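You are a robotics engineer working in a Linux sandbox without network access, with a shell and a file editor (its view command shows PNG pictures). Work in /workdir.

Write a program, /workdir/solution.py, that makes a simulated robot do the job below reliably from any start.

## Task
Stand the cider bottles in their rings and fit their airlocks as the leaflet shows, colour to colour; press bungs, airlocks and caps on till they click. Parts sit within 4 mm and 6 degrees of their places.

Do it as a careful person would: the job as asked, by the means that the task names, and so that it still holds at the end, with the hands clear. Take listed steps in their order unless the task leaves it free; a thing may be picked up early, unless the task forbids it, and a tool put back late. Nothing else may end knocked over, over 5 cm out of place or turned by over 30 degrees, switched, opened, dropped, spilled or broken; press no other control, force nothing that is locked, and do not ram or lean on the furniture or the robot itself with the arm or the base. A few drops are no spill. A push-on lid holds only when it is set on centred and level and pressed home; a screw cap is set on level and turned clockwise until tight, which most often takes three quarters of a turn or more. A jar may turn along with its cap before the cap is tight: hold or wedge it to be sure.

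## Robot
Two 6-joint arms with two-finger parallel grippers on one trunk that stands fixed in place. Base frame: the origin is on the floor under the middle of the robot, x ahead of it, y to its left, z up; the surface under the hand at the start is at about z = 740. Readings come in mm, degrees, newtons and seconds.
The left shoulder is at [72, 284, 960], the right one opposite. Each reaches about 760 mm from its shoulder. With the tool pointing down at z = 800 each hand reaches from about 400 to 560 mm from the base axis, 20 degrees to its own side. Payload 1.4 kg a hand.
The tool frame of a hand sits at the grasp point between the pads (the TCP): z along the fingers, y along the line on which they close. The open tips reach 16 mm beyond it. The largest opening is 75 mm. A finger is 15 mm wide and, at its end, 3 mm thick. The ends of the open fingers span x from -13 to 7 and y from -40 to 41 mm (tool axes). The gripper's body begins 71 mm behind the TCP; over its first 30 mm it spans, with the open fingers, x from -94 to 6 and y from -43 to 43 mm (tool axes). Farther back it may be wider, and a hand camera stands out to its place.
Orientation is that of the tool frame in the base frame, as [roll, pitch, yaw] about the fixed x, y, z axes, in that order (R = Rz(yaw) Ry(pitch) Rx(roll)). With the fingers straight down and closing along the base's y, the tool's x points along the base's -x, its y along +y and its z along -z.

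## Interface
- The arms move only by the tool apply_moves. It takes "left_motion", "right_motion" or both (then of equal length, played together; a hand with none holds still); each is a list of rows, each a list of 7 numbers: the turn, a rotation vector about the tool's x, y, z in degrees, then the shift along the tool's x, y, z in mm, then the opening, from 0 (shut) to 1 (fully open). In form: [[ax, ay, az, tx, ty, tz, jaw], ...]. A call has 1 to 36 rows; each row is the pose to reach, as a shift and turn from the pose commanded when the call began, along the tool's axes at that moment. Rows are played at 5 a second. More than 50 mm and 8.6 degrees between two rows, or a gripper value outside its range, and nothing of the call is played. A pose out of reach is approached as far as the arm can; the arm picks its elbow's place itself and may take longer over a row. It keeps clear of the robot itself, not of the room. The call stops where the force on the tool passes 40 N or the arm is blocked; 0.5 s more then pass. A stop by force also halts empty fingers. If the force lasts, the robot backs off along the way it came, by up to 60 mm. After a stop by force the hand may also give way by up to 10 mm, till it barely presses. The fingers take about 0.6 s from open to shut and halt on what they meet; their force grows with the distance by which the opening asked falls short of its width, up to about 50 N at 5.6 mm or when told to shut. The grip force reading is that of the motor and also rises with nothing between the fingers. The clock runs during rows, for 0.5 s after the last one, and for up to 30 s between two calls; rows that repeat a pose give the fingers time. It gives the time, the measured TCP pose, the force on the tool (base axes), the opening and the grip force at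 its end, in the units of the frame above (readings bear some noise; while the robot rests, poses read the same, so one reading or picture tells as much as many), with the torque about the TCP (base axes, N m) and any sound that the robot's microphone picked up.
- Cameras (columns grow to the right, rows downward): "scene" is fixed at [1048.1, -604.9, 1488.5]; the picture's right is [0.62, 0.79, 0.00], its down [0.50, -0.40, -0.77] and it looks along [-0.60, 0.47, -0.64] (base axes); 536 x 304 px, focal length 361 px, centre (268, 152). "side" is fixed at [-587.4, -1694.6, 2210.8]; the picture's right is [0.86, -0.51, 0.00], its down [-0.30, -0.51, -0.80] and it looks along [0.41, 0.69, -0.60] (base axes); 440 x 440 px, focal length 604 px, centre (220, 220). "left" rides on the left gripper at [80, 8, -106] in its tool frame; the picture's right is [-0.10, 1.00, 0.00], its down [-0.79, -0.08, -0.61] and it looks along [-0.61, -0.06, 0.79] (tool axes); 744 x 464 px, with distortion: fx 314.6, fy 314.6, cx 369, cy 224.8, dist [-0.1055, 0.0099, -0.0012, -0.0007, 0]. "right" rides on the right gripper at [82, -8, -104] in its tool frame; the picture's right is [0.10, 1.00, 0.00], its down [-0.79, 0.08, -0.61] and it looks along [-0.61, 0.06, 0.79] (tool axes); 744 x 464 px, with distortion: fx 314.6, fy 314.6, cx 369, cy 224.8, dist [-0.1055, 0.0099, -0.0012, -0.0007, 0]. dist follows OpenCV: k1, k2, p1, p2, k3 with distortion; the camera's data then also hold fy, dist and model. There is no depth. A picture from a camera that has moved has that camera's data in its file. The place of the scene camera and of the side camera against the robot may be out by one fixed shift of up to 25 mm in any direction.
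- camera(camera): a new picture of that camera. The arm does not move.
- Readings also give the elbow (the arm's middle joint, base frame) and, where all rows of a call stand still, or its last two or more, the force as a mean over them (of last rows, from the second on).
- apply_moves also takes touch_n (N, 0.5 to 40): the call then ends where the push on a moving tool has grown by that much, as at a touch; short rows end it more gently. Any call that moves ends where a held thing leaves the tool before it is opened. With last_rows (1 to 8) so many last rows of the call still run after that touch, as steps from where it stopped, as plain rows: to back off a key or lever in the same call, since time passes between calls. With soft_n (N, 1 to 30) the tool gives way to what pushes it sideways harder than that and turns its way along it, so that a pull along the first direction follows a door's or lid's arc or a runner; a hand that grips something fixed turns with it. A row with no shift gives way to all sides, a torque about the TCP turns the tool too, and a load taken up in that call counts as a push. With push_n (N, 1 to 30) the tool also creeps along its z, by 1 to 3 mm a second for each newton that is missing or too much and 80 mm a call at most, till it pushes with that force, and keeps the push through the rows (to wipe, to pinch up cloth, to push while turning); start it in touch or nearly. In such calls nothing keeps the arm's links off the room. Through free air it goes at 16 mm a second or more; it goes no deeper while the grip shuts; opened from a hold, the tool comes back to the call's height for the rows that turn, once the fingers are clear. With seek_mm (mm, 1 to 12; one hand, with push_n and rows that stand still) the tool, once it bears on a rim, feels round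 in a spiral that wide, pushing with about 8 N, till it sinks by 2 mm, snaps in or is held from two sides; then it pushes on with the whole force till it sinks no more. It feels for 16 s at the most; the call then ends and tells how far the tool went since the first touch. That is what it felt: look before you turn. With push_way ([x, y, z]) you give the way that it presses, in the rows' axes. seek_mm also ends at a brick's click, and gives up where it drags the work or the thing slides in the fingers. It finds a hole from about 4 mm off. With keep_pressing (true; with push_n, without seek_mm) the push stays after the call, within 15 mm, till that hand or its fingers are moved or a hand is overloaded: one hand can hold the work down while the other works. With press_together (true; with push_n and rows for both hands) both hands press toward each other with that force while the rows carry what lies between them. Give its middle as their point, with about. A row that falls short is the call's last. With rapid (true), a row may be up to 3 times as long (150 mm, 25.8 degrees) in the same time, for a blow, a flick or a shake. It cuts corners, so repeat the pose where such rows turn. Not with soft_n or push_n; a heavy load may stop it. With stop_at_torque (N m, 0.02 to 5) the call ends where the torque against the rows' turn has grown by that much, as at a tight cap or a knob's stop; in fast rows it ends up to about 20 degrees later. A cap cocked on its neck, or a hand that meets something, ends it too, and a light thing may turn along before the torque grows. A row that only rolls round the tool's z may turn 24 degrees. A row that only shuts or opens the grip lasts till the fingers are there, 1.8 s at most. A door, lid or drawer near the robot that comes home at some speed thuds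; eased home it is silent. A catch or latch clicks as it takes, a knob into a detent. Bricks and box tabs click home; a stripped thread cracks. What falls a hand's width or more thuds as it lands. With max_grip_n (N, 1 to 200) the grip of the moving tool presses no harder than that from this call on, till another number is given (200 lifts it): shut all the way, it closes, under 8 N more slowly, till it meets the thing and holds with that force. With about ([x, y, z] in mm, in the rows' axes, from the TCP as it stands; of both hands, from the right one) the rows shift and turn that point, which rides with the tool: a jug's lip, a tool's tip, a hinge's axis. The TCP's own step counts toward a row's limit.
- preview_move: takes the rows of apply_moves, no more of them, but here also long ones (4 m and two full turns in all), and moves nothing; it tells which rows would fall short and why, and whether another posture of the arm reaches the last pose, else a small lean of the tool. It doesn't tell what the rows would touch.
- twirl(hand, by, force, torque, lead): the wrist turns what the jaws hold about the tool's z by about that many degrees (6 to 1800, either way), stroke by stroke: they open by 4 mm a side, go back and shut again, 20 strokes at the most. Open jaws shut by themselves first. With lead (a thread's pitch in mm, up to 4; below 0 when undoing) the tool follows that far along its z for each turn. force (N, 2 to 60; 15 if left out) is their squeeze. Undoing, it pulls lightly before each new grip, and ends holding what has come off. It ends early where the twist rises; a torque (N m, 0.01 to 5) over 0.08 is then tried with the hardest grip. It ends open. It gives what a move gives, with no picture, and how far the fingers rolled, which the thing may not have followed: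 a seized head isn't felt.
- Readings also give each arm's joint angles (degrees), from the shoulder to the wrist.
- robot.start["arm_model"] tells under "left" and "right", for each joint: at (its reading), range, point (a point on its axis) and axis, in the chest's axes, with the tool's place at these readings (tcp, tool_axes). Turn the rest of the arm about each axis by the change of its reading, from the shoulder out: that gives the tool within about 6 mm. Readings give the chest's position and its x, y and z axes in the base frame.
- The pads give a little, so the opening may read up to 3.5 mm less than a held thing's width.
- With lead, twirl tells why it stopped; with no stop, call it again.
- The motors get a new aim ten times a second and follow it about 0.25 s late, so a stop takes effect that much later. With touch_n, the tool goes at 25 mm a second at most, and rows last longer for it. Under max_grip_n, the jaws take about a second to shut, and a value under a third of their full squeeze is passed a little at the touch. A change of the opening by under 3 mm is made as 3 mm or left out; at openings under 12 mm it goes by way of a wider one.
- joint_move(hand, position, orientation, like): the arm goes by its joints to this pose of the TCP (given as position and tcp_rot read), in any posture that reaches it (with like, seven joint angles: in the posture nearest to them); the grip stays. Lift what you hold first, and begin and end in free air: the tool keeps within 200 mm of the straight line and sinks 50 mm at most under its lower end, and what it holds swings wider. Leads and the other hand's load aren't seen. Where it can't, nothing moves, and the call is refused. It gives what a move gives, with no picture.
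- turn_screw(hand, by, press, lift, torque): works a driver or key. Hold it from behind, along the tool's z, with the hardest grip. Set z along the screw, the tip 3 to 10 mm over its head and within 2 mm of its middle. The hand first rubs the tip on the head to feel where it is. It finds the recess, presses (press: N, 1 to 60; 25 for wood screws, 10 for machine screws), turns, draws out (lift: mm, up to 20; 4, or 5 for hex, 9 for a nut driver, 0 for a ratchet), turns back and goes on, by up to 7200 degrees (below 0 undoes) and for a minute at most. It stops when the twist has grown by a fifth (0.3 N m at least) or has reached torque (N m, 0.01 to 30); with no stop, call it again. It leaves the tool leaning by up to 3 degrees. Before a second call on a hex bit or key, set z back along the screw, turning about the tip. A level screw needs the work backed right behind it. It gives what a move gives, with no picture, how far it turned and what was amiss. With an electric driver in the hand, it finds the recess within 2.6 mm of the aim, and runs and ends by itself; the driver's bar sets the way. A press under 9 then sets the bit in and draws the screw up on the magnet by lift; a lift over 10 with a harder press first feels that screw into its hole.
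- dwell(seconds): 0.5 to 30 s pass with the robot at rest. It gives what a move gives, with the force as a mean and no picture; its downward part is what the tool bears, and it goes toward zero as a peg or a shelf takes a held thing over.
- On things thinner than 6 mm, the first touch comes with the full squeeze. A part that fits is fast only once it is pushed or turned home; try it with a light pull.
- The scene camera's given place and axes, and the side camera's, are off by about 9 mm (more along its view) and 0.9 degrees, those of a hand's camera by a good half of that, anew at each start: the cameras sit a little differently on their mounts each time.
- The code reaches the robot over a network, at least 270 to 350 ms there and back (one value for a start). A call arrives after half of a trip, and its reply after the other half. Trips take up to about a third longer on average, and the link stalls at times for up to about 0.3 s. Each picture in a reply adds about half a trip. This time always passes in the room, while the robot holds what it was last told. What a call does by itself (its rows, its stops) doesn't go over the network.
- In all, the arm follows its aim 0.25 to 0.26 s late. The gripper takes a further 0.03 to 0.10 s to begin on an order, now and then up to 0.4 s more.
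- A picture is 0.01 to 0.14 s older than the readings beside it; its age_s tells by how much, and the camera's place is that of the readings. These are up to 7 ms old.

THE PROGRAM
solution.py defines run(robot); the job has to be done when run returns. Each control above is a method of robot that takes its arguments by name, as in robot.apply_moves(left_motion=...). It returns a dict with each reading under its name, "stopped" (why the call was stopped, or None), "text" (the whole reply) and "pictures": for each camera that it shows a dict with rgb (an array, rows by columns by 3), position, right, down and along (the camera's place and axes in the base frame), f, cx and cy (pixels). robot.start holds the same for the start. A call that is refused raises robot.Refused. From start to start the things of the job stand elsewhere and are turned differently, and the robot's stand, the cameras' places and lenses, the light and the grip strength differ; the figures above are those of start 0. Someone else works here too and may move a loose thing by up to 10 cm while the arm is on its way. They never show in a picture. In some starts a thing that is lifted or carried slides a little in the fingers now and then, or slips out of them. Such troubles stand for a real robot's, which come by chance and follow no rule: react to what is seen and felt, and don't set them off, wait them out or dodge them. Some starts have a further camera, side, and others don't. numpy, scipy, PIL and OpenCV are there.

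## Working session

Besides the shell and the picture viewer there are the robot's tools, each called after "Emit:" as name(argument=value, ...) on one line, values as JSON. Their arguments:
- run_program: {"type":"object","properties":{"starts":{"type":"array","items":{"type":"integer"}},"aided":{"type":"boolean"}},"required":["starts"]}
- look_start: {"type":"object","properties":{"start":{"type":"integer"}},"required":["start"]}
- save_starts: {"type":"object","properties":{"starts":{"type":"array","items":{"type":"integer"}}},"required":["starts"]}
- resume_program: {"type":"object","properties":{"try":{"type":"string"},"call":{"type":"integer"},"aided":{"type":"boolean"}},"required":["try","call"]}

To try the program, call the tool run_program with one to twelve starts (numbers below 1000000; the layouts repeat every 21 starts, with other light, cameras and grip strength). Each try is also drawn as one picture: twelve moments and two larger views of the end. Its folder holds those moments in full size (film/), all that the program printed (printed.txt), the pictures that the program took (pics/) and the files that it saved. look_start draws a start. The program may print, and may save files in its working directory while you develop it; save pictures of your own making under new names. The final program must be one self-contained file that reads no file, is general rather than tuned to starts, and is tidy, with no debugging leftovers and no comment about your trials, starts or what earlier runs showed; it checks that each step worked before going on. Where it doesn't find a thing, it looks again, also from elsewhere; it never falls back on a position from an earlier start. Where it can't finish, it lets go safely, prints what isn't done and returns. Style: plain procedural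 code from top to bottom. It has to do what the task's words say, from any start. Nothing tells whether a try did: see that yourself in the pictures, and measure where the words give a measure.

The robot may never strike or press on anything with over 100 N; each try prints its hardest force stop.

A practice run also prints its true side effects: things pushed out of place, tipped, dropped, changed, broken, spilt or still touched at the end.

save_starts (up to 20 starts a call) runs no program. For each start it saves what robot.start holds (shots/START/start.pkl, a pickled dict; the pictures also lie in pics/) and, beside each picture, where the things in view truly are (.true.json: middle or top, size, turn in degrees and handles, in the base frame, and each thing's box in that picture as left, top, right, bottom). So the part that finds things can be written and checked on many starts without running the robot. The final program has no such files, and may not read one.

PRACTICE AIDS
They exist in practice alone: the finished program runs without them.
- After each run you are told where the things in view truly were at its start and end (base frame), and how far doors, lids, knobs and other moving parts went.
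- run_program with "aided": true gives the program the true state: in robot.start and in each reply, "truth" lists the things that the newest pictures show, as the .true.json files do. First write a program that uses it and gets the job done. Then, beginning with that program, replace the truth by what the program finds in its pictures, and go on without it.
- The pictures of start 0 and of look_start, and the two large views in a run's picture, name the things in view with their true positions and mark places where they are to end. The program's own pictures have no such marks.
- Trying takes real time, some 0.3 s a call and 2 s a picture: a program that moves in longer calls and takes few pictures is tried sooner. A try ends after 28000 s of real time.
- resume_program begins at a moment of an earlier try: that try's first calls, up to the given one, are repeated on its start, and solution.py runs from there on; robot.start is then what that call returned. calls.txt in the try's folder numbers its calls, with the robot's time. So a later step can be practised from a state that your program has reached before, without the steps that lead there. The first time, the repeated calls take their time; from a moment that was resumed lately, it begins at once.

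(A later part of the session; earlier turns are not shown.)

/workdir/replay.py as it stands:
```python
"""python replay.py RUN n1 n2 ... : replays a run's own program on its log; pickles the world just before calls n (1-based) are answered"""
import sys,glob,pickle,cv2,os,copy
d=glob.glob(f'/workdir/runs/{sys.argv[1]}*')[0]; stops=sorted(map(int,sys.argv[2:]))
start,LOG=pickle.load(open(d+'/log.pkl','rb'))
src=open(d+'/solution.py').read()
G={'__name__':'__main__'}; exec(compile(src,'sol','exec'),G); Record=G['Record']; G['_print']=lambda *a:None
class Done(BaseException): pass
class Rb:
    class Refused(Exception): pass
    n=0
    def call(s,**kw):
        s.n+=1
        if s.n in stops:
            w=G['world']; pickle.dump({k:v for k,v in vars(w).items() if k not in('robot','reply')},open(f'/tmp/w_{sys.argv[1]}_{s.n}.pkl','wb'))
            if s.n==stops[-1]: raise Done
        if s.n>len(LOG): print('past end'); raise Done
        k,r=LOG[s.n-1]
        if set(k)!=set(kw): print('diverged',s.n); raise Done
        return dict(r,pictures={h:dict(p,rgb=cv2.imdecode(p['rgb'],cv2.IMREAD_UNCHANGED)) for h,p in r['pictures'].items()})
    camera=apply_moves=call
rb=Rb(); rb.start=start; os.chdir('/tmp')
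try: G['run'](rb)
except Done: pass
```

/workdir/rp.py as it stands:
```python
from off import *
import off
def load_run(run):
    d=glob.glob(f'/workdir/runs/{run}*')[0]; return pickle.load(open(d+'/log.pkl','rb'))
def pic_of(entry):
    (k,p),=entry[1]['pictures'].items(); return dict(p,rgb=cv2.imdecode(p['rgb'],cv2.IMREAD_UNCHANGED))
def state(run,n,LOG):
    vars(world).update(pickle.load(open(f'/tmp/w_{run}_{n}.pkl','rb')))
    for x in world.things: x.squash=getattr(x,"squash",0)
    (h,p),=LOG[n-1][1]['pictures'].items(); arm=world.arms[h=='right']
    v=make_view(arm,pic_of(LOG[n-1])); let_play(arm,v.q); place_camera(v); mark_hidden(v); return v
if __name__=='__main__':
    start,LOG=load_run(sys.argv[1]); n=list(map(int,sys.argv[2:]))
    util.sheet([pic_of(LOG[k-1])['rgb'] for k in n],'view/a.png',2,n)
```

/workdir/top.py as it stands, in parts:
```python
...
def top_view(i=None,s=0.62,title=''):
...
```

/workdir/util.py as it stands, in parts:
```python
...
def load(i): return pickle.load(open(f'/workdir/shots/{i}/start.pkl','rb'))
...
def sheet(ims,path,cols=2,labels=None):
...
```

Emit:
run_program(starts=[212,214,222,224,210,228,250,251], aided=true)

```text
start 212: the program ran to its end; ended at 1683 s after 911 calls; force stops 1, the hardest at 53 N; side effects: none; picture: runs/030_start212/film.png
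truly, at the start (base frame, mm): red trial bottle middle [652.0, 566.0, 812.0], turned 3.0 degrees; airlock float middle [710.0, 194.0, 762.0], turned 17.0 degrees; green trial bottle middle [315.0, 297.0, 812.0], turned -94.0 degrees; airlock float middle [415.0, 122.0, 762.0], turned -8.0 degrees; blue trial bottle middle [375.0, 572.0, 812.0], turned -60.0 degrees; airlock float middle [585.0, 269.0, 762.0], turned -3.0 degrees; red bung middle [609.0, -137.0, 753.0], turned -59.0 degrees; red airlock middle [635.0, 155.0, 757.0], turned -158.0 degrees; red airlock cap middle [327.0, 11.0, 747.0], turned 59.0 degrees; green bung middle [443.0, -168.0, 753.0], turned -64.0 degrees; green airlock middle [638.0, -220.0, 757.0], turned -63.0 degrees; green airlock cap middle [320.0, 140.0, 747.0], turned -121.0 degrees; blue bung middle [489.0, -104.0, 753.0], turned 65.0 degrees; blue airlock middle [409.0, 203.0, 757.0], turned -126.0 degrees; blue airlock cap middle [645.0, 331.0, 747.0], turned 136.0 degrees; airlock rack middle [610.0, 0.0, 755.0], turned -90.0 degrees
truly, at the end (base frame, mm): red trial bottle middle [501.0, 400.0, 832.0], turned -8.0 degrees; airlock float middle [497.0, 302.0, 959.0], turned 32.0 degrees; green trial bottle middle [499.0, 300.0, 832.0], turned -73.0 degrees; airlock float middle [498.0, 202.0, 959.0], turned -3.0 degrees; blue trial bottle middle [499.0, 201.0, 832.0], turned 99.0 degrees; airlock float middle [500.0, 399.0, 959.0], turned 14.0 degrees; red bung middle [501.0, 400.0, 906.0], turned -10.0 degrees; red airlock middle [501.0, 400.0, 944.0], turned -165.0 degrees; red airlock cap middle [501.0, 400.0, 983.0], turned 119.0 degrees; green bung middle [499.0, 300.0, 906.0], turned -21.0 degrees; green airlock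 middle [499.0, 300.0, 944.0], turned -170.0 degrees; green airlock cap middle [499.0, 300.0, 983.0], turned -89.0 degrees; blue bung middle [499.0, 201.0, 906.0], turned -100.0 degrees; blue airlock middle [499.0, 201.0, 944.0], turned -177.0 degrees; blue airlock cap middle [499.0, 201.0, 983.0], turned 120.0 degrees
blue bottle: it slipped from the fingers
blue bung: it does not go in
blue bung: stopped in row 10 (left hand): the force on the tool passed its limit at 53 N (the readings are fro
blue bung: it has moved
blue bung: it lies badly in the fingers
All three bottles are fitted.
calls 911 pics 206 t 1683 cpu 115

start 214: the program ran to its end; ended at 1301 s after 676 calls; force stops 0; side effects: none; picture: runs/030_start214/film.png
truly, at the start (base frame, mm): red trial bottle middle [329.0, 678.0, 812.0], turned 75.0 degrees; airlock float middle [726.0, 338.0, 762.0], turned -26.0 degrees; green trial bottle middle [-4.0, 742.0, 812.0], turned 27.0 degrees; airlock float middle [488.0, 293.0, 762.0], turned 170.0 degrees; blue trial bottle middle [74.0, 649.0, 812.0], turned -171.0 degrees; airlock float middle [388.0, 488.0, 762.0], turned -143.0 degrees; red bung middle [565.0, 44.0, 753.0], turned 175.0 degrees; red airlock middle [415.0, 274.0, 757.0], turned -98.0 degrees; red airlock cap middle [762.0, 189.0, 747.0], turned 41.0 degrees; green bung middle [542.0, 524.0, 753.0], turned 126.0 degrees; green airlock middle [520.0, 426.0, 757.0], turned 73.0 degrees; green airlock cap middle [508.0, 204.0, 747.0], turned 159.0 degrees; blue bung middle [418.0, 106.0, 753.0], turned -105.0 degrees; blue airlock middle [488.0, 600.0, 758.0], turned 126.0 degrees; blue airlock cap middle [484.0, 545.0, 747.0], turned 132.0 degrees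; airlock rack middle [608.0, 325.0, 755.0], turned -45.0 degrees
truly, at the end (base frame, mm): red trial bottle middle [247.0, 530.0, 832.0], turned 71.0 degrees; airlock float middle [245.0, 530.0, 959.0], turned 23.0 degrees; green trial bottle middle [319.0, 460.0, 832.0], turned -40.0 degrees; airlock float middle [318.0, 462.0, 959.0], turned -159.0 degrees; blue trial bottle middle [389.0, 390.0, 832.0], turned 120.0 degrees; airlock float middle [388.0, 391.0, 959.0], turned 142.0 degrees; red bung middle [247.0, 530.0, 906.0], turned -127.0 degrees; red airlock middle [247.0, 530.0, 944.0], turned -160.0 degrees; red airlock cap middle [247.0, 530.0, 983.0], turned 102.0 degrees; green bung middle [319.0, 460.0, 906.0], turned 132.0 degrees; green airlock middle [319.0, 460.0, 944.0], turned -138.0 degrees; green airlock cap middle [319.0, 460.0, 983.0], turned -157.0 degrees; blue bung middle [389.0, 390.0, 906.0], turned -61.0 degrees; blue airlock middle [389.0, 390.0, 944.0], turned -153.0 degrees; blue airlock cap middle [389.0, 390.0, 983.0], turned 106.0 degrees
red bung: it lies badly in the fingers
red bung: it has moved
white float: no free way
All three bottles are fitted.
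calls 676 pics 158 t 1301 cpu 108

start 222: the program ran to its end; ended at 973 s after 475 calls; force stops 0; side effects: cider rack was pushed out of place; picture: runs/030_start222/film.png
truly, at the start (base frame, mm): red trial bottle middle [574.0, 340.0, 812.0], turned 86.0 degrees; airlock float middle [717.0, -146.0, 762.0], turned 38.0 degrees; green trial bottle middle [366.0, 151.0, 812.0], turned -94.0 degrees; airlock float middle [294.0, -199.0, 762.0], turned -13.0 degrees; blue trial bottle middle [342.0, 282.0, 812.0], turned -137.0 degrees; airlock float middle [463.0, -109.0, 762.0], turned -97.0 degrees; red bung middle [544.0, -436.0, 753.0], turned -117.0 degrees; red airlock middle [570.0, -104.0, 757.0], turned -97.0 degrees; red airlock cap middle [445.0, -227.0, 747.0], turned 168.0 degrees; green bung middle [764.0, -349.0, 753.0], turned -106.0 degrees; green airlock middle [726.0, -391.0, 757.0], turned 14.0 degrees; green airlock cap middle [627.0, -37.0, 747.0], turned 1.0 degrees; blue bung middle [487.0, -367.0, 753.0], turned -8.0 degrees; blue airlock middle [621.0, 68.0, 757.0], turned 118.0 degrees; blue airlock cap middle [387.0, -125.0, 747.0], turned -24.0 degrees; airlock rack middle [589.0, -213.0, 755.0], turned -89.0 degrees
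truly, at the end (base frame, mm): red trial bottle middle [500.0, 199.0, 832.0], turned 68.0 degrees; airlock float middle [717.0, -146.0, 762.0], turned 38.0 degrees; green trial bottle middle [500.0, 100.0, 832.0], turned -92.0 degrees; airlock float middle [294.0, -199.0, 762.0], turned -13.0 degrees; blue trial bottle middle [500.0, 0.0, 832.0], turned -167.0 degrees; airlock float middle [463.0, -109.0, 762.0], turned -97.0 degrees; red bung middle [500.0, 199.0, 906.0], turned -33.0 degrees; red airlock middle [578.0, -139.0, 757.0], turned 59.0 degrees; red airlock cap middle [445.0, -227.0, 747.0], turned 168.0 degrees; green bung middle [500.0, 100.0, 906.0], turned -43.0 degrees; green airlock middle [500.0, 100.0, 944.0], turned -112.0 degrees; green airlock cap middle [627.0, -37.0, 747.0], turned 1.0 degrees; blue bung middle [500.0, 0.0, 906.0], turned 35.0 degrees; blue airlock middle [500.0, 0.0, 944.0], turned -153.0 degrees; blue airlock cap middle [387.0, -125.0, 747.0], turned -24.0 degrees
green airlock: it slipped from the fingers
red airlock: the fingers missed it
red airlock: the fingers missed it
red airlock: it has moved
red airlock: stopped in row 3 (left hand): the held thing left the tool; the commanded pose is now the measure
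red airlock: the fingers missed it
red airlock: the fingers missed it
red airlock: stopped in row 1 (right hand): the held thing left the tool; the commanded pose is now the measur
red airlock: something is in the way
red airlock: the fingers missed it
red airlock: the fingers missed it
red airlock: it is not where it was
Not fitted: red cap, green cap, blue cap, red airlock, white float, white float, white float
calls 475 pics 111 t 973 cpu 82

start 224: the program ran to its end; ended at 1310 s after 724 calls; force stops 0; side effects: none; picture: runs/030_start224/film.png
truly, at the start (base frame, mm): red trial bottle middle [368.0, 550.0, 812.0], turned 108.0 degrees; airlock float middle [358.0, 218.0, 762.0], turned 39.0 degrees; green trial bottle middle [354.0, 387.0, 812.0], turned -4.0 degrees; airlock float middle [605.0, 234.0, 762.0], turned 9.0 degrees; blue trial bottle middle [604.0, 587.0, 812.0], turned -83.0 degrees; airlock float middle [438.0, -203.0, 762.0], turned -47.0 degrees; red bung middle [683.0, -26.0, 753.0], turned 3.0 degrees; red airlock middle [684.0, 112.0, 757.0], turned -55.0 degrees; red airlock cap middle [298.0, 132.0, 747.0], turned -91.0 degrees; green bung middle [529.0, -97.0, 753.0], turned -172.0 degrees; green airlock middle [473.0, 3.0, 757.0], turned 82.0 degrees; green airlock cap middle [387.0, 12.0, 747.0], turned 8.0 degrees; blue bung middle [445.0, -88.0, 753.0], turned -100.0 degrees; blue airlock middle [298.0, 134.0, 771.0], turned -143.0 degrees; blue airlock cap middle [681.0, 290.0, 747.0], turned -100.0 degrees; airlock rack middle [610.0, 0.0, 755.0], turned -90.0 degrees
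truly, at the end (base frame, mm): red trial bottle middle [499.0, 400.0, 832.0], turned 82.0 degrees; airlock float middle [497.0, 200.0, 959.0], turned 22.0 degrees; green trial bottle middle [501.0, 300.0, 832.0], turned -22.0 degrees; airlock float middle [497.0, 400.0, 959.0], turned -31.0 degrees; blue trial bottle middle [499.0, 200.0, 832.0], turned -124.0 degrees; airlock float middle [501.0, 301.0, 959.0], turned -3.0 degrees; red bung middle [499.0, 400.0, 906.0], turned 40.0 degrees; red airlock middle [499.0, 400.0, 944.0], turned -151.0 degrees; red airlock cap middle [499.0, 400.0, 983.0], turned -32.0 degrees; green bung middle [501.0, 300.0, 906.0], turned -136.0 degrees; green airlock middle [501.0, 300.0, 944.0], turned -168.0 degrees; green airlock cap middle [501.0, 300.0, 983.0], turned 49.0 degrees; blue bung middle [499.0, 200.0, 906.0], turned -101.0 degrees; blue airlock middle [499.0, 200.0, 944.0], turned 156.0 degrees; blue airlock cap middle [499.0, 200.0, 983.0], turned -113.0 degrees
All three bottles are fitted.
calls 724 pics 161 t 1309 cpu 96

start 210: the program ran to its end; ended at 1105 s after 593 calls; force stops 0; side effects: none; picture: runs/030_start210/film.png
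truly, at the start (base frame, mm): red trial bottle middle [316.0, 210.0, 812.0], turned -42.0 degrees; airlock float middle [316.0, -224.0, 762.0], turned 169.0 degrees; green trial bottle middle [641.0, -34.0, 812.0], turned 47.0 degrees; airlock float middle [488.0, -501.0, 762.0], turned 174.0 degrees; blue trial bottle middle [628.0, 107.0, 812.0], turned 46.0 degrees; airlock float middle [739.0, -301.0, 762.0], turned -62.0 degrees; red bung middle [262.0, -297.0, 753.0], turned -41.0 degrees; red airlock middle [524.0, -539.0, 757.0], turned 75.0 degrees; red airlock cap middle [336.0, -394.0, 747.0], turned -163.0 degrees; green bung middle [321.0, -492.0, 753.0], turned -78.0 degrees; green airlock middle [522.0, -249.0, 757.0], turned -110.0 degrees; green airlock cap middle [495.0, -595.0, 747.0], turned 54.0 degrees; blue bung middle [532.0, -426.0, 753.0], turned -126.0 degrees; blue airlock middle [599.0, -146.0, 757.0], turned -10.0 degrees; blue airlock cap middle [463.0, -331.0, 747.0], turned 29.0 degrees; airlock rack middle [610.0, -350.0, 755.0], turned -90.0 degrees
truly, at the end (base frame, mm): red trial bottle middle [499.0, 50.0, 832.0], turned -67.0 degrees; airlock float middle [501.0, -148.0, 959.0], turned 141.0 degrees; green trial bottle middle [499.0, -51.0, 832.0], turned 52.0 degrees; airlock float middle [497.0, -52.0, 959.0], turned -131.0 degrees; blue trial bottle middle [500.0, -149.0, 832.0], turned 29.0 degrees; airlock float middle [501.0, 51.0, 959.0], turned 3.0 degrees; red bung middle [499.0, 50.0, 906.0], turned -1.0 degrees; red airlock middle [499.0, 50.0, 944.0], turned 27.0 degrees; red airlock cap middle [499.0, 50.0, 983.0], turned -85.0 degrees; green bung middle [499.0, -51.0, 906.0], turned 6.0 degrees; green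 airlock middle [499.0, -51.0, 944.0], turned 84.0 degrees; green airlock cap middle [499.0, -51.0, 983.0], turned 119.0 degrees; blue bung middle [500.0, -149.0, 906.0], turned -94.0 degrees; blue airlock middle [500.0, -149.0, 944.0], turned -123.0 degrees; blue airlock cap middle [500.0, -149.0, 983.0], turned 53.0 degrees
green bung: it is not where it was
All three bottles are fitted.
calls 593 pics 137 t 1104 cpu 69

start 228: the program ran to its end; ended at 1434 s after 741 calls; force stops 0; side effects: none; picture: runs/030_start228/film.png
truly, at the start (base frame, mm): red trial bottle middle [401.0, 384.0, 812.0], turned 25.0 degrees; airlock float middle [664.0, -67.0, 762.0], turned -143.0 degrees; green trial bottle middle [539.0, 309.0, 812.0], turned 108.0 degrees; airlock float middle [518.0, -112.0, 762.0], turned -142.0 degrees; blue trial bottle middle [390.0, 160.0, 812.0], turned -61.0 degrees; airlock float middle [276.0, -287.0, 762.0], turned -173.0 degrees; red bung middle [569.0, -361.0, 753.0], turned 17.0 degrees; red airlock middle [515.0, -422.0, 757.0], turned -15.0 degrees; red airlock cap middle [748.0, -91.0, 747.0], turned -9.0 degrees; green bung middle [464.0, -206.0, 753.0], turned 49.0 degrees; green airlock middle [587.0, 106.0, 757.0], turned -54.0 degrees; green airlock cap middle [589.0, -9.0, 747.0], turned 171.0 degrees; blue bung middle [630.0, -332.0, 753.0], turned 129.0 degrees; blue airlock middle [428.0, -434.0, 757.0], turned -48.0 degrees; blue airlock cap middle [378.0, -227.0, 747.0], turned -43.0 degrees
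truly, at the end (base frame, mm): red trial bottle middle [500.0, 199.0, 832.0], turned -3.0 degrees; airlock float middle [500.0, 199.0, 959.0], turned -74.0 degrees; green trial bottle middle [499.0, 100.0, 832.0], turned 82.0 degrees; airlock float middle [497.0, 101.0, 959.0], turned -145.0 degrees; blue trial bottle middle [499.0, -2.0, 832.0], turned -84.0 degrees; airlock float middle [498.0, -2.0, 959.0], turned -138.0 degrees; red bung middle [500.0, 199.0, 906.0], turned 92.0 degrees; red airlock middle [500.0, 199.0, 944.0], turned -142.0 degrees; red airlock cap middle [500.0, 199.0, 983.0], turned 21.0 degrees; green bung middle [499.0, 100.0, 906.0], turned 80.0 degrees; green airlock middle [499.0, 100.0, 944.0], turned -131.0 degrees; green airlock cap middle [499.0, 100.0, 983.0], turned -139.0 degrees; blue bung middle [499.0, -2.0, 906.0], turned 163.0 degrees; blue airlock middle [499.0, -2.0, 944.0], turned -146.0 degrees; blue airlock cap middle [499.0, -2.0, 983.0], turned -22.0 degrees
red cap: it did not come along
red cap: it did not come along
red cap: it did not come along
red cap: it did not come along
red airlock: it has moved
All three bottles are fitted.
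calls 741 pics 163 t 1433 cpu 105

start 250: the program ran to its end; ended at 777 s after 407 calls; force stops 0; side effects: none; picture: runs/030_start250/film.png
truly, at the start (base frame, mm): red trial bottle middle [348.0, 501.0, 812.0], turned 9.0 degrees; airlock float middle [498.0, -273.0, 762.0], turned -152.0 degrees; green trial bottle middle [624.0, 633.0, 812.0], turned -71.0 degrees; airlock float middle [566.0, -27.0, 762.0], turned -78.0 degrees; blue trial bottle middle [404.0, 318.0, 812.0], turned 80.0 degrees; airlock float middle [677.0, 190.0, 762.0], turned -31.0 degrees; red bung middle [536.0, -145.0, 753.0], turned 51.0 degrees; red airlock middle [344.0, 147.0, 757.0], turned -27.0 degrees; red airlock cap middle [602.0, 209.0, 747.0], turned 49.0 degrees; green bung middle [658.0, -212.0, 753.0], turned -32.0 degrees; green airlock middle [721.0, -47.0, 757.0], turned 86.0 degrees; green airlock cap middle [513.0, 52.0, 747.0], turned 76.0 degrees; blue bung middle [388.0, -103.0, 753.0], turned 89.0 degrees; blue airlock middle [424.0, -222.0, 757.0], turned -141.0 degrees; blue airlock cap middle [383.0, 95.0, 747.0], turned 146.0 degrees
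truly, at the end (base frame, mm): red trial bottle middle [499.0, 399.0, 832.0], turned -14.0 degrees; airlock float middle [498.0, -273.0, 762.0], turned -152.0 degrees; green trial bottle middle [498.0, 299.0, 832.0], turned -52.0 degrees; airlock float middle [566.0, -27.0, 762.0], turned -78.0 degrees; blue trial bottle middle [500.0, 199.0, 832.0], turned 64.0 degrees; airlock float middle [344.0, 629.0, 762.0], turned 30.0 degrees; red bung middle [499.0, 399.0, 906.0], turned 102.0 degrees; red airlock middle [499.0, 399.0, 944.0], turned -155.0 degrees; red airlock cap middle [391.0, 205.0, 747.0], turned 42.0 degrees; green bung middle [498.0, 299.0, 906.0], turned 53.0 degrees; green airlock middle [721.0, -47.0, 757.0], turned 86.0 degrees; green airlock cap middle [513.0, 52.0, 747.0], turned 76.0 degrees; blue bung middle [500.0, 199.0, 906.0], turned 141.0 degrees; blue airlock middle [500.0, 199.0, 944.0], turned 176.0 degrees; blue airlock cap middle [383.0, 95.0, 747.0], turned 146.0 degrees
green airlock: no hand can get at it
green airlock: no hand can get at it
green airlock: no hand can get at it
green airlock: no hand can get at it
green airlock: no hand can get at it
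green airlock: no hand can get at it
green airlock: no hand can get at it
green airlock: no hand can get at it
green airlock: no hand can get at it
green airlock: no hand can get at it
green airlock: no hand can get at it
Not fitted: red cap, green cap, blue cap, green airlock, white float, white float, white float
calls 407 pics 97 t 777 cpu 68

start 251: the program ran to its end; ended at 1287 s after 671 calls; force stops 0; side effects: none; picture: runs/030_start251/film.png
truly, at the start (base frame, mm): red trial bottle middle [477.0, 330.0, 812.0], turned 156.0 degrees; airlock float middle [706.0, -69.0, 762.0], turned 98.0 degrees; green trial bottle middle [364.0, 179.0, 812.0], turned 60.0 degrees; airlock float middle [637.0, 36.0, 762.0], turned -93.0 degrees; blue trial bottle middle [616.0, 133.0, 812.0], turned -61.0 degrees; airlock float middle [279.0, -333.0, 762.0], turned 175.0 degrees; red bung middle [635.0, -102.0, 753.0], turned 169.0 degrees; red airlock middle [568.0, -406.0, 757.0], turned 13.0 degrees; red airlock cap middle [309.0, -57.0, 747.0], turned -40.0 degrees; green bung middle [681.0, -489.0, 753.0], turned -74.0 degrees; green airlock middle [447.0, -449.0, 757.0], turned 19.0 degrees; green airlock cap middle [367.0, -346.0, 747.0], turned -127.0 degrees; blue bung middle [490.0, -554.0, 753.0], turned 2.0 degrees; blue airlock middle [374.0, -353.0, 771.0], turned 130.0 degrees; blue airlock cap middle [350.0, 70.0, 747.0], turned 81.0 degrees; airlock rack middle [613.0, -329.0, 755.0], turned -86.0 degrees
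truly, at the end (base frame, mm): red trial bottle middle [500.0, 99.0, 832.0], turned 127.0 degrees; airlock float middle [499.0, 99.0, 959.0], turned 101.0 degrees; green trial bottle middle [500.0, -1.0, 832.0], turned 34.0 degrees; airlock float middle [499.0, -1.0, 959.0], turned -54.0 degrees; blue trial bottle middle [499.0, -100.0, 832.0], turned -87.0 degrees; red bung middle [500.0, 99.0, 906.0], turned 171.0 degrees; red airlock middle [500.0, 99.0, 944.0], turned 136.0 degrees; red airlock cap middle [500.0, 99.0, 983.0], turned -9.0 degrees; green bung middle [500.0, -1.0, 906.0], turned -34.0 degrees; green airlock middle [500.0, -1.0, 944.0], turned 171.0 degrees; green airlock cap middle [500.0, -1.0, 983.0], turned -82.0 degrees; blue bung middle [499.0, -100.0, 906.0], turned 59.0 degrees; blue airlock middle [499.0, -100.0, 944.0], turned -148.0 degrees; blue airlock cap middle [499.0, -100.0, 983.0], turned 53.0 degrees
green airlock: it has moved
All three bottles are fitted.
calls 671 pics 149 t 1287 cpu 74
```

```bash
cd /workdir; cat tr.sh; grep -n "PRINT" runs/030_start222/trace.txt | cut -c1-80 | head -3; grep -v settle runs/030_start222/trace.txt | awk '$1>300' | cut -c1-170 | grep -vE "look air-[gb]|dip|sink|push_until|set_jaws" | head -70
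```

```text
#!/bin/bash
# tr.sh RUNDIRPREFIX from to
awk -v a=$2 -v b=$3 '$1>=a && $1<=b' /workdir/runs/$1*/trace.txt | sed -E 's/ est\[[^]]*\]//g; s/ +/ /g; s/\[ /[/g; s/\. / /g' | cut -c1-170
183:329  659.9 PRINT green airlock: it slipped from the fingers
194:345  704.6 PRINT red airlock: the fingers missed it
202:357  722.4 PRINT red airlock: the fingers missed it
302  601.0 press air-b right 
314  620.6    HEARD/STOP snap None
317  627.0 pick air-g  [ 6. 50.  0.  0. 42. 34.  0.]
325  645.0 put_down right  
329  659.9    HEARD/STOP None stopped in row 10 (right hand): the held thing left the tool; the commanded pose is now the measured one
329  659.9 PRINT green airlock: it slipped from the fingers
329  659.9 recover 
330  661.6 search air-g 
337  686.4    locate air-g 0.99  est[325.   95.7 756.8] t91 err[-4.   0.7 -0.2] t91
337  686.4 pick air-r  [-23.  24.  20. -30.  21.  17.   0.]
340  694.6    look air-r[0.91 n81 s1.3] est[ 569.  -103.5  756.8] t91 err[-1.   0.5 -0.2] t90
342  697.4    look air-r[0.91 n71 s1.7] est[ 568.6 -103.5  756.8] t91 err[-1.4  0.5 -0.2] t90
345  704.6 PRINT red airlock: the fingers missed it
345  704.6 recover 
346  706.2 pick air-r  [-23.  24.  20. -30.  21.  17.   0.]
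348  708.3    look air-r[0.89 n64 s1.6] est[ 569.9 -111.1  755.5] t90 err[-0.1  0.9 -1.5] t90
350  711.2    look air-r[0.84 n63 s0.9] est[ 570.4 -111.5  755.2] t89 err[ 0.4  0.5 -1.8] t90
357  722.4 PRINT red airlock: the fingers missed it
357  722.4 recover 
358  724.1 pick air-g  [248. -16.   0.   0.  42.  34.   0.]
368  751.2 insert left bot-g 
384  776.5    find_slid None  est[499.6  99.9 945.8] t0 err[-2.4  1.9 -0.2] t1
386  780.8 press air-g left 
399  801.3    HEARD/STOP snap None
402  807.5 pick air-r  [-14.  44.  10. -15.  21.  17.   0.]
406  820.3    locate cap-r 1.0  est[ 445.4 -230.6  747.2] t0 err[ 0.4 -3.6  0.2] t0
406  820.3    locate air-r 0.92  est[ 570.6 -116.6  756.7] t90 err[-1.4 -0.6 -0.3] t90
406  820.3    locate flo-w None  true[[717.0, -146.0, 762.0], [294.0, -199.0, 762.0], [463.0, -109.0, 762.0]]
406  820.3    look air-r[0.92 n59 s0.6] est[ 570.6 -116.6  756.7] t90 err[-1.4 -0.6 -0.3] t90
406  820.3 PRINT red airlock: it has moved
406  820.3 recover 
406  820.3 pick air-r  [334.  44.  10. -15.  21.  17.   0.]
411  842.3    look air-r[0.84 n68 s1.2] est[ 571.1 -115.9  756.4] t90 err[-0.9  0.1 -0.6] t90
413  845.0    look air-r[0.91 n60 s0.7] est[ 570.6 -115.6  756.6] t90 err[-1.4  0.4 -0.4] t90
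416  851.3    HEARD/STOP None stopped in row 3 (left hand): the held thing left the tool; the commanded pose is now the measured one
416  851.3 PRINT red airlock: stopped in row 3 (left hand): the held thing left the tool; the commanded pose is now the measured one
416  851.3 recover 
418  854.6 pick air-r  [334.  20.  10. -15.  21.  17.   0.]
422  871.9    look air-r[0.93 n66 s1.5] est[ 576.9 -117.7  755.8] t90 err[-0.1 -0.7 -1.2] t90
424  874.7    look air-r[0.97 n78 s1.1] est[ 577.4 -117.2  755.7] t90 err[ 0.4 -0.2 -1.3] t90
431  885.6 PRINT red airlock: the fingers missed it
431  885.6 recover 
432  887.3 pick air-r  [329.  36.  10. -15.  21.  17.   0.]
434  889.8    look air-r[0.94 n64 s1.4] est[ 575.7 -124.2  756.4] t91 err[-0.3 -0.2 -0.6] t91
436  892.5    look air-r[0.93 n62 s0.6] est[ 575.  -123.9  756.7] t91 err[-1.   0.1 -0.3] t91
441  901.1 PRINT red airlock: the fingers missed it
441  901.1 recover 
442  902.7 pick air-r  [330.  36.  10. -15.  21.  17.   0.]
444  904.9    look air-r[0.93 n68 s1.1] est[ 575.2 -127.5  756.2] t90 err[ 0.2 -0.5 -0.8] t90
446  907.6    look air-r[0.96 n67 s0.6] est[ 574.4 -127.3  756.6] t90 err[-0.6 -0.3 -0.4] t90
449  914.0    HEARD/STOP None stopped in row 1 (right hand): the held thing left the tool; the commanded pose is now the measured one
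449  914.0 PRINT red airlock: stopped in row 1 (right hand): the held thing left the tool; the commanded pose is now the measured one
449  914.0 recover 
451  917.3 pick air-r  [335.  40.  10. -15.  21.  17.   0.]
453  919.4    look air-r[0.94 n58 s1.4] est[ 580.7 -131.2  757.1] t91 err[-0.3 -0.2  0.1] t91
453  919.4 PRINT red airlock: something is in the way
453  919.4 recover 
453  919.4 pick air-r  [316.  16.  20. -30.  21.  17.   0.]
455  923.3    locate rac-y None  true[[586.0, -247.0, 755.0]]
455  923.3    look air-r[0.96 n69 s2.0] est[ 581.4 -131.5  756.5] t91 err[ 0.4 -0.5 -0.5] t91
457  926.0    look air-r[0.92 n65 s0.8] est[ 581.4 -131.5  756.4] t91 err[ 0.4 -0.5 -0.6] t91
460  933.3 PRINT red airlock: the fingers missed it
460  933.3 recover 
461  935.0 pick air-r  [317.  12.  20. -30.  21.  17.   0.]
463  937.0    look air-r[0.64 n37 s1.7] est[ 579.7 -137.1  757.8] t94 err[-0.3 -0.1  0.8] t90
465  939.6    look air-r[0.93 n63 s1.4] est[ 579.6 -136.9  756.2] t90 err[-0.4  0.1 -0.8] t90
468  948.0 PRINT red airlock: the fingers missed it
468  948.0 recover 
469  949.7 pick air-r  [128.   4. -10. -30.  21.  17.   0.]
472  961.2    locate rac-y None  true[[583.0, -265.0, 755.0]]
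```

View /workdir/runs/030_start222/film.png

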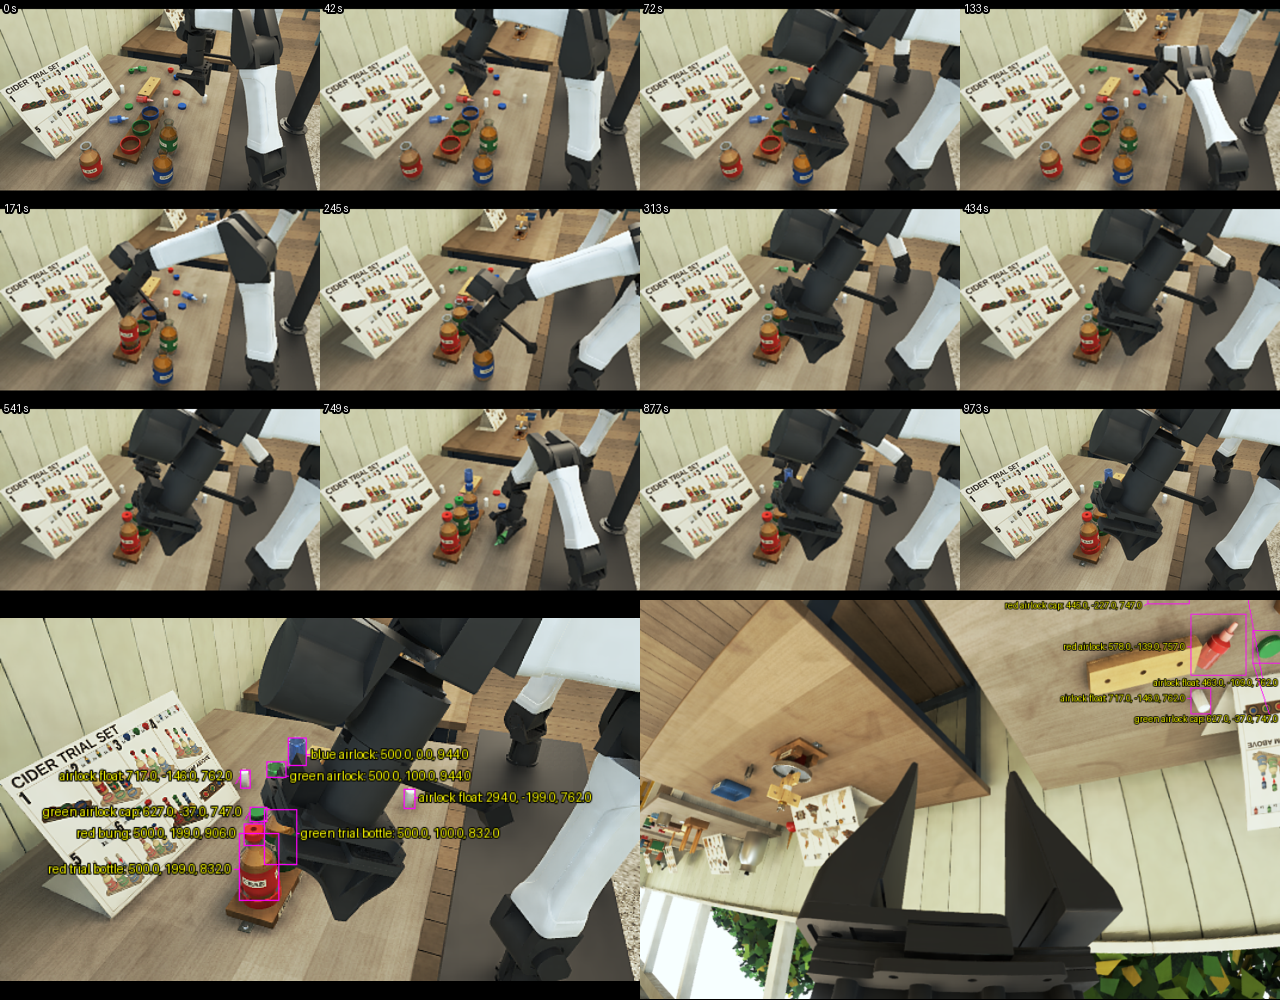

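```bash
cd /workdir && ./tr.sh 030_start222 337 357; ./tr.sh 030_start222 411 449 | grep -E "settle|jaws|STOP" | cut -c1-110; python rp.py 030_start222 340 342 348 350 413 424
```

```text
337 686.4 locate air-g 0.99 t91 err[-4 0.7 -0.2] t91
337 686.4 pick air-r [-23 24 20 -30 21 17 0.]
340 694.6 look air-r[0.91 n81 s1.3] t91 err[-1 0.5 -0.2] t90
342 697.4 look air-r[0.91 n71 s1.7] t91 err[-1.4 0.5 -0.2] t90
343 699.8 settle miss[-0.4 -0.1 1.1] trim[0 0 0 0 0 0.]
344 702.9 set_jaws w28.9 f17.6
345 704.6 set_jaws w48.1 f0.2
345 704.6 PRINT red airlock: the fingers missed it
345 704.6 recover 
346 706.2 pick air-r [-23 24 20 -30 21 17 0.]
348 708.3 look air-r[0.89 n64 s1.6] t90 err[-0.1 0.9 -1.5] t90
350 711.2 look air-r[0.84 n63 s0.9] t89 err[0.4 0.5 -1.8] t90
355 717.9 settle miss[-1.2 -0.8 0.6] trim[0 0.7 0.2 -1.8 0.3 0.1]
356 720.7 set_jaws w28.1 f17.8
357 722.4 set_jaws w47.8 f0.0
357 722.4 PRINT red airlock: the fingers missed it
357 722.4 recover 
415 848.5 settle miss[-0.5 0.2 1.2] trim[0.1 0.4 -0.7 0.5 0.2 0 ]
416 851.3 HEARD/STOP None stopped in row 3 (left hand): the held thing left the tool; the commanded pose is no
417 853.0 set_jaws w37.3 f0.1
429 881.3 settle miss[1.5 0.9 0.4] trim[-0 0.2 0.5 0.5 0.5 -0.3]
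430 883.8 set_jaws w28.1 f17.5
431 885.6 set_jaws w41.0 f0.1
439 897.1 settle miss[-0.3 0.7 -0.5] trim[0.1 0.1 0.3 -0.1 -0.2 -0 ]
440 899.4 set_jaws w28.6 f17.8
441 901.1 set_jaws w41.6 f0.2
448 911.1 settle miss[0.7 -0.2 0.2] trim[0 0.3 -0.1 0.2 -0.2 -0.2]
449 914.0 HEARD/STOP None stopped in row 1 (right hand): the held thing left the tool; the commanded pose is n
```

View /workdir/view/a.png

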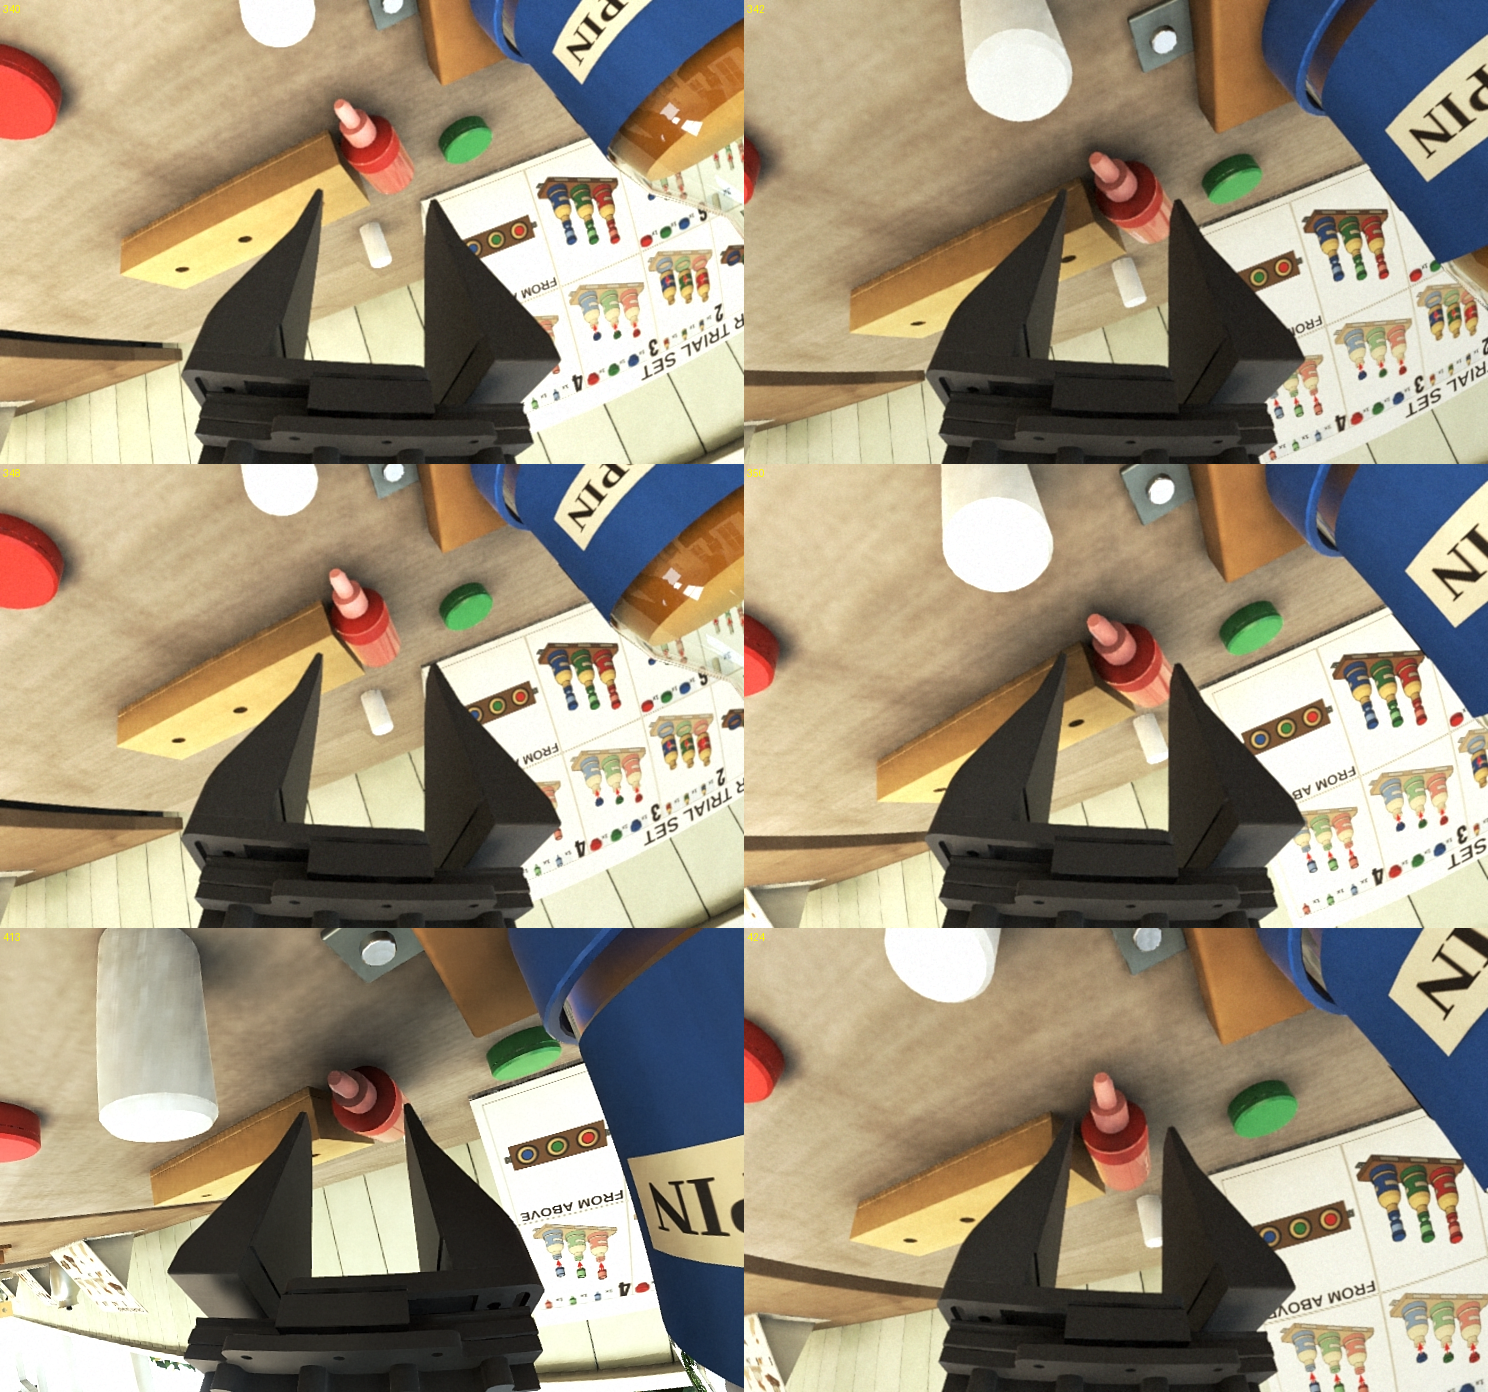

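```bash
cd /workdir && grep -E "pick|PRINT|tow|search" runs/030_start250/trace.txt | cut -c1-90 | head -24; echo; grep -h "pick air-[rgb]  \[" runs/02[5-9]*/trace.txt runs/030*/trace.txt | awk '{$1="";$2="";print}' | tr -d '[]' | awk '($5!="0." || $6!="0." || $7!="42."){print}' | wc -l; for f in runs/02[5-9]*/trace.txt runs/030*/trace.txt; do grep -A12 -E "pick air-[rgb]  \[.* (21|56|72)\. +(17|34)\." $f | grep -E "pick air|set_jaws|PRINT" | sed -E 's/ +/ /g; s/\. / /g' | awk -v f=${f:5:12} '/pick/{printf "\n%s %s", f, $0; n=0; next} n<2{printf " |%s %s %s %s", $3,$4,$5,$6; n++}'; done | cut -c1-140 | grep -E " (21 17|56 34|72 34) "; python replay.py 030_start250 400; cat top.py
```

```text
 37   75.7 pick cap-r  [-10.  16.   0.   0.  11.  40.   0.]
 53  132.3 PRINT green airlock: no hand can get at it
 53  132.3 PRINT green airlock: no hand can get at it
 53  132.3 PRINT green airlock: no hand can get at it
 53  132.3 PRINT green airlock: no hand can get at it
 53  132.3 pick flo-w  [-10.  36.   0.   0.  33.  22.   0.]
 70  172.3 pick bot-g  [ 31.  44.   0.   0. 132.  34.   0.]
 95  215.4 pick bot-r  [ 35.  36.   0.   0. 132.  34.   0.]
123  259.6 pick bot-b  [  3.  36.   0.   0. 132.  34.   0.]
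147  297.1 pick bun-g  [ 8. 28.  0.  0. 20. 34.  0.]
164  338.1 pick bun-g  [-48.  16.   0.   0.  20.  34.   0.]
203  407.0 pick bun-r  [-43.  38.   0.   0.  20.  34.   0.]
239  470.7 pick bun-b  [-51.  16.   0.   0.  20.  34.   0.]
285  543.8 pick air-r  [-15.  16.   0.   0.  42.  34.   0.]
302  579.6 pick air-r  [317. -16.   0.   0.  42.  34.   0.]
346  658.0 pick air-b  [309.  16.   0.   0.  42.  34.   0.]
362  690.9 pick air-b  [ 23. -24.   0.   0.  42.  34.   0.]
403  767.2 PRINT green airlock: no hand can get at it
404  769.0 PRINT green airlock: no hand can get at it
404  769.0 PRINT green airlock: no hand can get at it
404  769.0 PRINT green airlock: no hand can get at it
404  769.0 PRINT green airlock: no hand can get at it
404  769.0 PRINT green airlock: no hand can get at it
404  769.0 PRINT green airlock: no hand can get at it

35
025_start128 296 544.6 pick air-r [-72 40 0 30 56 34 0.] |set_jaws w33.9 f11.6  |set_jaws w53.8 f0.0 
025_start128 373 706.0 pick air-g [-65 16 10 0 72 34 0.] |set_jaws w32.0 f17.4  |set_jaws w52.2 f0.1 
025_start129 386 672.8 pick air-g [ 53 44 0 -15 72 34 0.] |set_jaws w33.5 f8.9  |set_jaws w53.6 f0.1 
025_start131 382 737.2 pick air-b [-48 32 0 15 72 34 0.] |set_jaws w33.6 f15.2  |set_jaws w53.6 f0.0 
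025_start133 245 473.2 pick air-g [67 42 0 0 72 34 0.] |PRINT green airlock: stopped
025_start133 252 491.7 pick air-g [ 53 46 10 -15 72 34 0.] |PRINT green airlock: it
028_start213 356 735.2 pick air-g [ 53 52 10 -15 56 34 0.] |set_jaws w32.0 f18.1  |set_jaws w51.8 f0.0 
028_start215 334 758.1 pick air-r [ 84 12 -20 0 21 17 0.] |set_jaws w16.0 f17.6  |set_jaws w36.1 f0.1 
028_start215 397 903.1 pick air-b [-48 32 0 15 72 34 0.] |set_jaws w33.4 f17.4  |set_jaws w53.2 f0.1 
028_start222 287 620.3 pick air-g [12 48 0 0 72 34 0.] |set_jaws w33.5 f18.2  |set_jaws w53.7 f0.2 
028_start222 358 770.7 pick air-r [-23 24 20 -30 21 17 0.] |PRINT red airlock: it
028_start223 301 655.6 pick air-g [ 29 40 -20 15 21 17 0.] |set_jaws w15.9 f19.5  |set_jaws w36.0 f0.0 
028_start230 266 568.8 pick air-r [268 16 10 0 72 34 0.] |set_jaws w32.9 f20.4  |set_jaws w52.9 f0.1 
030_start212 589 1108.9 pick air-g [-65 16 10 0 72 34 0.] |set_jaws w33.2 f18.0  |set_jaws w53.0 f0.0 
030_start222 337 686.4 pick air-r [-23 24 20 -30 21 17 0.] |set_jaws w28.9 f17.6  |set_jaws w48.1 f0.2 
030_start222 346 706.2 pick air-r [-23 24 20 -30 21 17 0.] |set_jaws w28.1 f17.8  |set_jaws w47.8 f0.0 
030_start222 402 807.5 pick air-r [-14 44 10 -15 21 17 0.] |PRINT red airlock: it
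030_start222 406 820.3 pick air-r [334 44 10 -15 21 17 0.] |PRINT red airlock: stopped |set_jaws w37.3 f0.1 
030_start222 418 854.6 pick air-r [334 20 10 -15 21 17 0.] |set_jaws w28.1 f17.5  |set_jaws w41.0 f0.1 
030_start222 432 887.3 pick air-r [329 36 10 -15 21 17 0.] |set_jaws w28.6 f17.8  |set_jaws w41.6 f0.2 
030_start222 442 902.7 pick air-r [330 36 10 -15 21 17 0.] |PRINT red airlock: stopped |set_jaws w37.3 f0.1 
030_start222 451 917.3 pick air-r [335 40 10 -15 21 17 0.] |PRINT red airlock: something
030_start222 453 919.4 pick air-r [316 16 20 -30 21 17 0.] |set_jaws w28.6 f18.5  |set_jaws w48.6 f0.1 
030_start222 461 935.0 pick air-r [317 12 20 -30 21 17 0.] |set_jaws w28.9 f18.1  |set_jaws w47.8 f0.1 
030_start222 469 949.7 pick air-r [128 4 -10 -30 21 17 0.] |PRINT red airlock: it |PRINT Not fitted: red
030_start224 317 596.4 pick air-r [ 27 40 -10 -30 56 34 0.] |set_jaws w32.3 f18.0  |set_jaws w52.5 f0.1 
030_start251 287 545.4 pick air-r [268 16 10 0 72 34 0.] |set_jaws w32.9 f20.9  |set_jaws w52.9 f0.1 
from off import *
def top_view(i=None,s=0.62,title=''):
    W=int(1500*s); H=int(820*s); im=np.full((H,W,3),235,np.uint8)
    def px(p): p=np.atleast_2d(p); return np.c_[(750-p[:,1])*s,(860-p[:,0])*s].astype(np.int32)
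    col={'red':(220,30,30),'green':(20,160,40),'blue':(30,60,220),'yellow':(210,170,40),'white':(120,120,120)}
    for a in world.arms:
        for r in (300,520,600,716): cv2.circle(im,tuple(px(a.base)[0].tolist()),int(r*s),(200,200,200),1)
    if world.leaflet:
        (c,R),h=world.leaflet; cv2.polylines(im,[cv2.convexHull(px(c+block((-h[0],h[0]),(-h[1],h[1]),(-140,))@R.T))],True,(0,0,0))
    for t in sorted(world.things,key=lambda t:t.kind!='rack'):
        if t.pose:
            for pts,_ in pieces_of(t,t.pose):
                hull=cv2.convexHull(px(pts))
                if t.kind in('ring','cap'): cv2.polylines(im,[hull],True,col[t.colour],2)
                else: cv2.fillPoly(im,[hull],col[t.colour])
    cv2.putText(im,title,(5,20),0,.7,(0,0,0),2)
    return im
if __name__=='__main__':
    ims=[]
    for i in map(int,sys.argv[1:]):
        load_map(i); ims.append(top_view(title=f'L{i}'))
    util.sheet(ims,'view/top.png',2)
```

```bash
cd /workdir && python replay.py 030_start250 52 && python replay.py 030_start222 337 && cat > t44.py <<'EOF'
from off import *
import top
def W(run,n):
    vars(world).update(pickle.load(open(f'/tmp/w_{run}_{n}.pkl','rb')))
if __name__=='__main__':
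    ims=[]
    for a in sys.argv[1:]:
        run,n=a.split(':'); W(run,n); ims.append(top.top_view(title=a))
    util.sheet(ims,'view/top.png',2)
EOF
python t44.py 030_start250:52 030_start250:400 030_start222:337; grep -E "pick|PRINT|tow" runs/028_start229/trace.txt | cut -c1-70 | head -5
```

```text
 37   76.0 pick cap-r  [-10.  16.   0.   0.  11.  40.   0.]
 53  133.2 pick flo-w  [-10.  36.   0.   0.  33.  22.   0.]
 70  182.3 pick bot-g  [ 31.  44.   0.   0. 132.  34.   0.]
 99  236.0 pick bot-r  [ 35.  36.   0.   0. 132.  34.   0.]
125  284.9 pick bot-b  [  3.  36.   0.   0. 132.  34.   0.]
```

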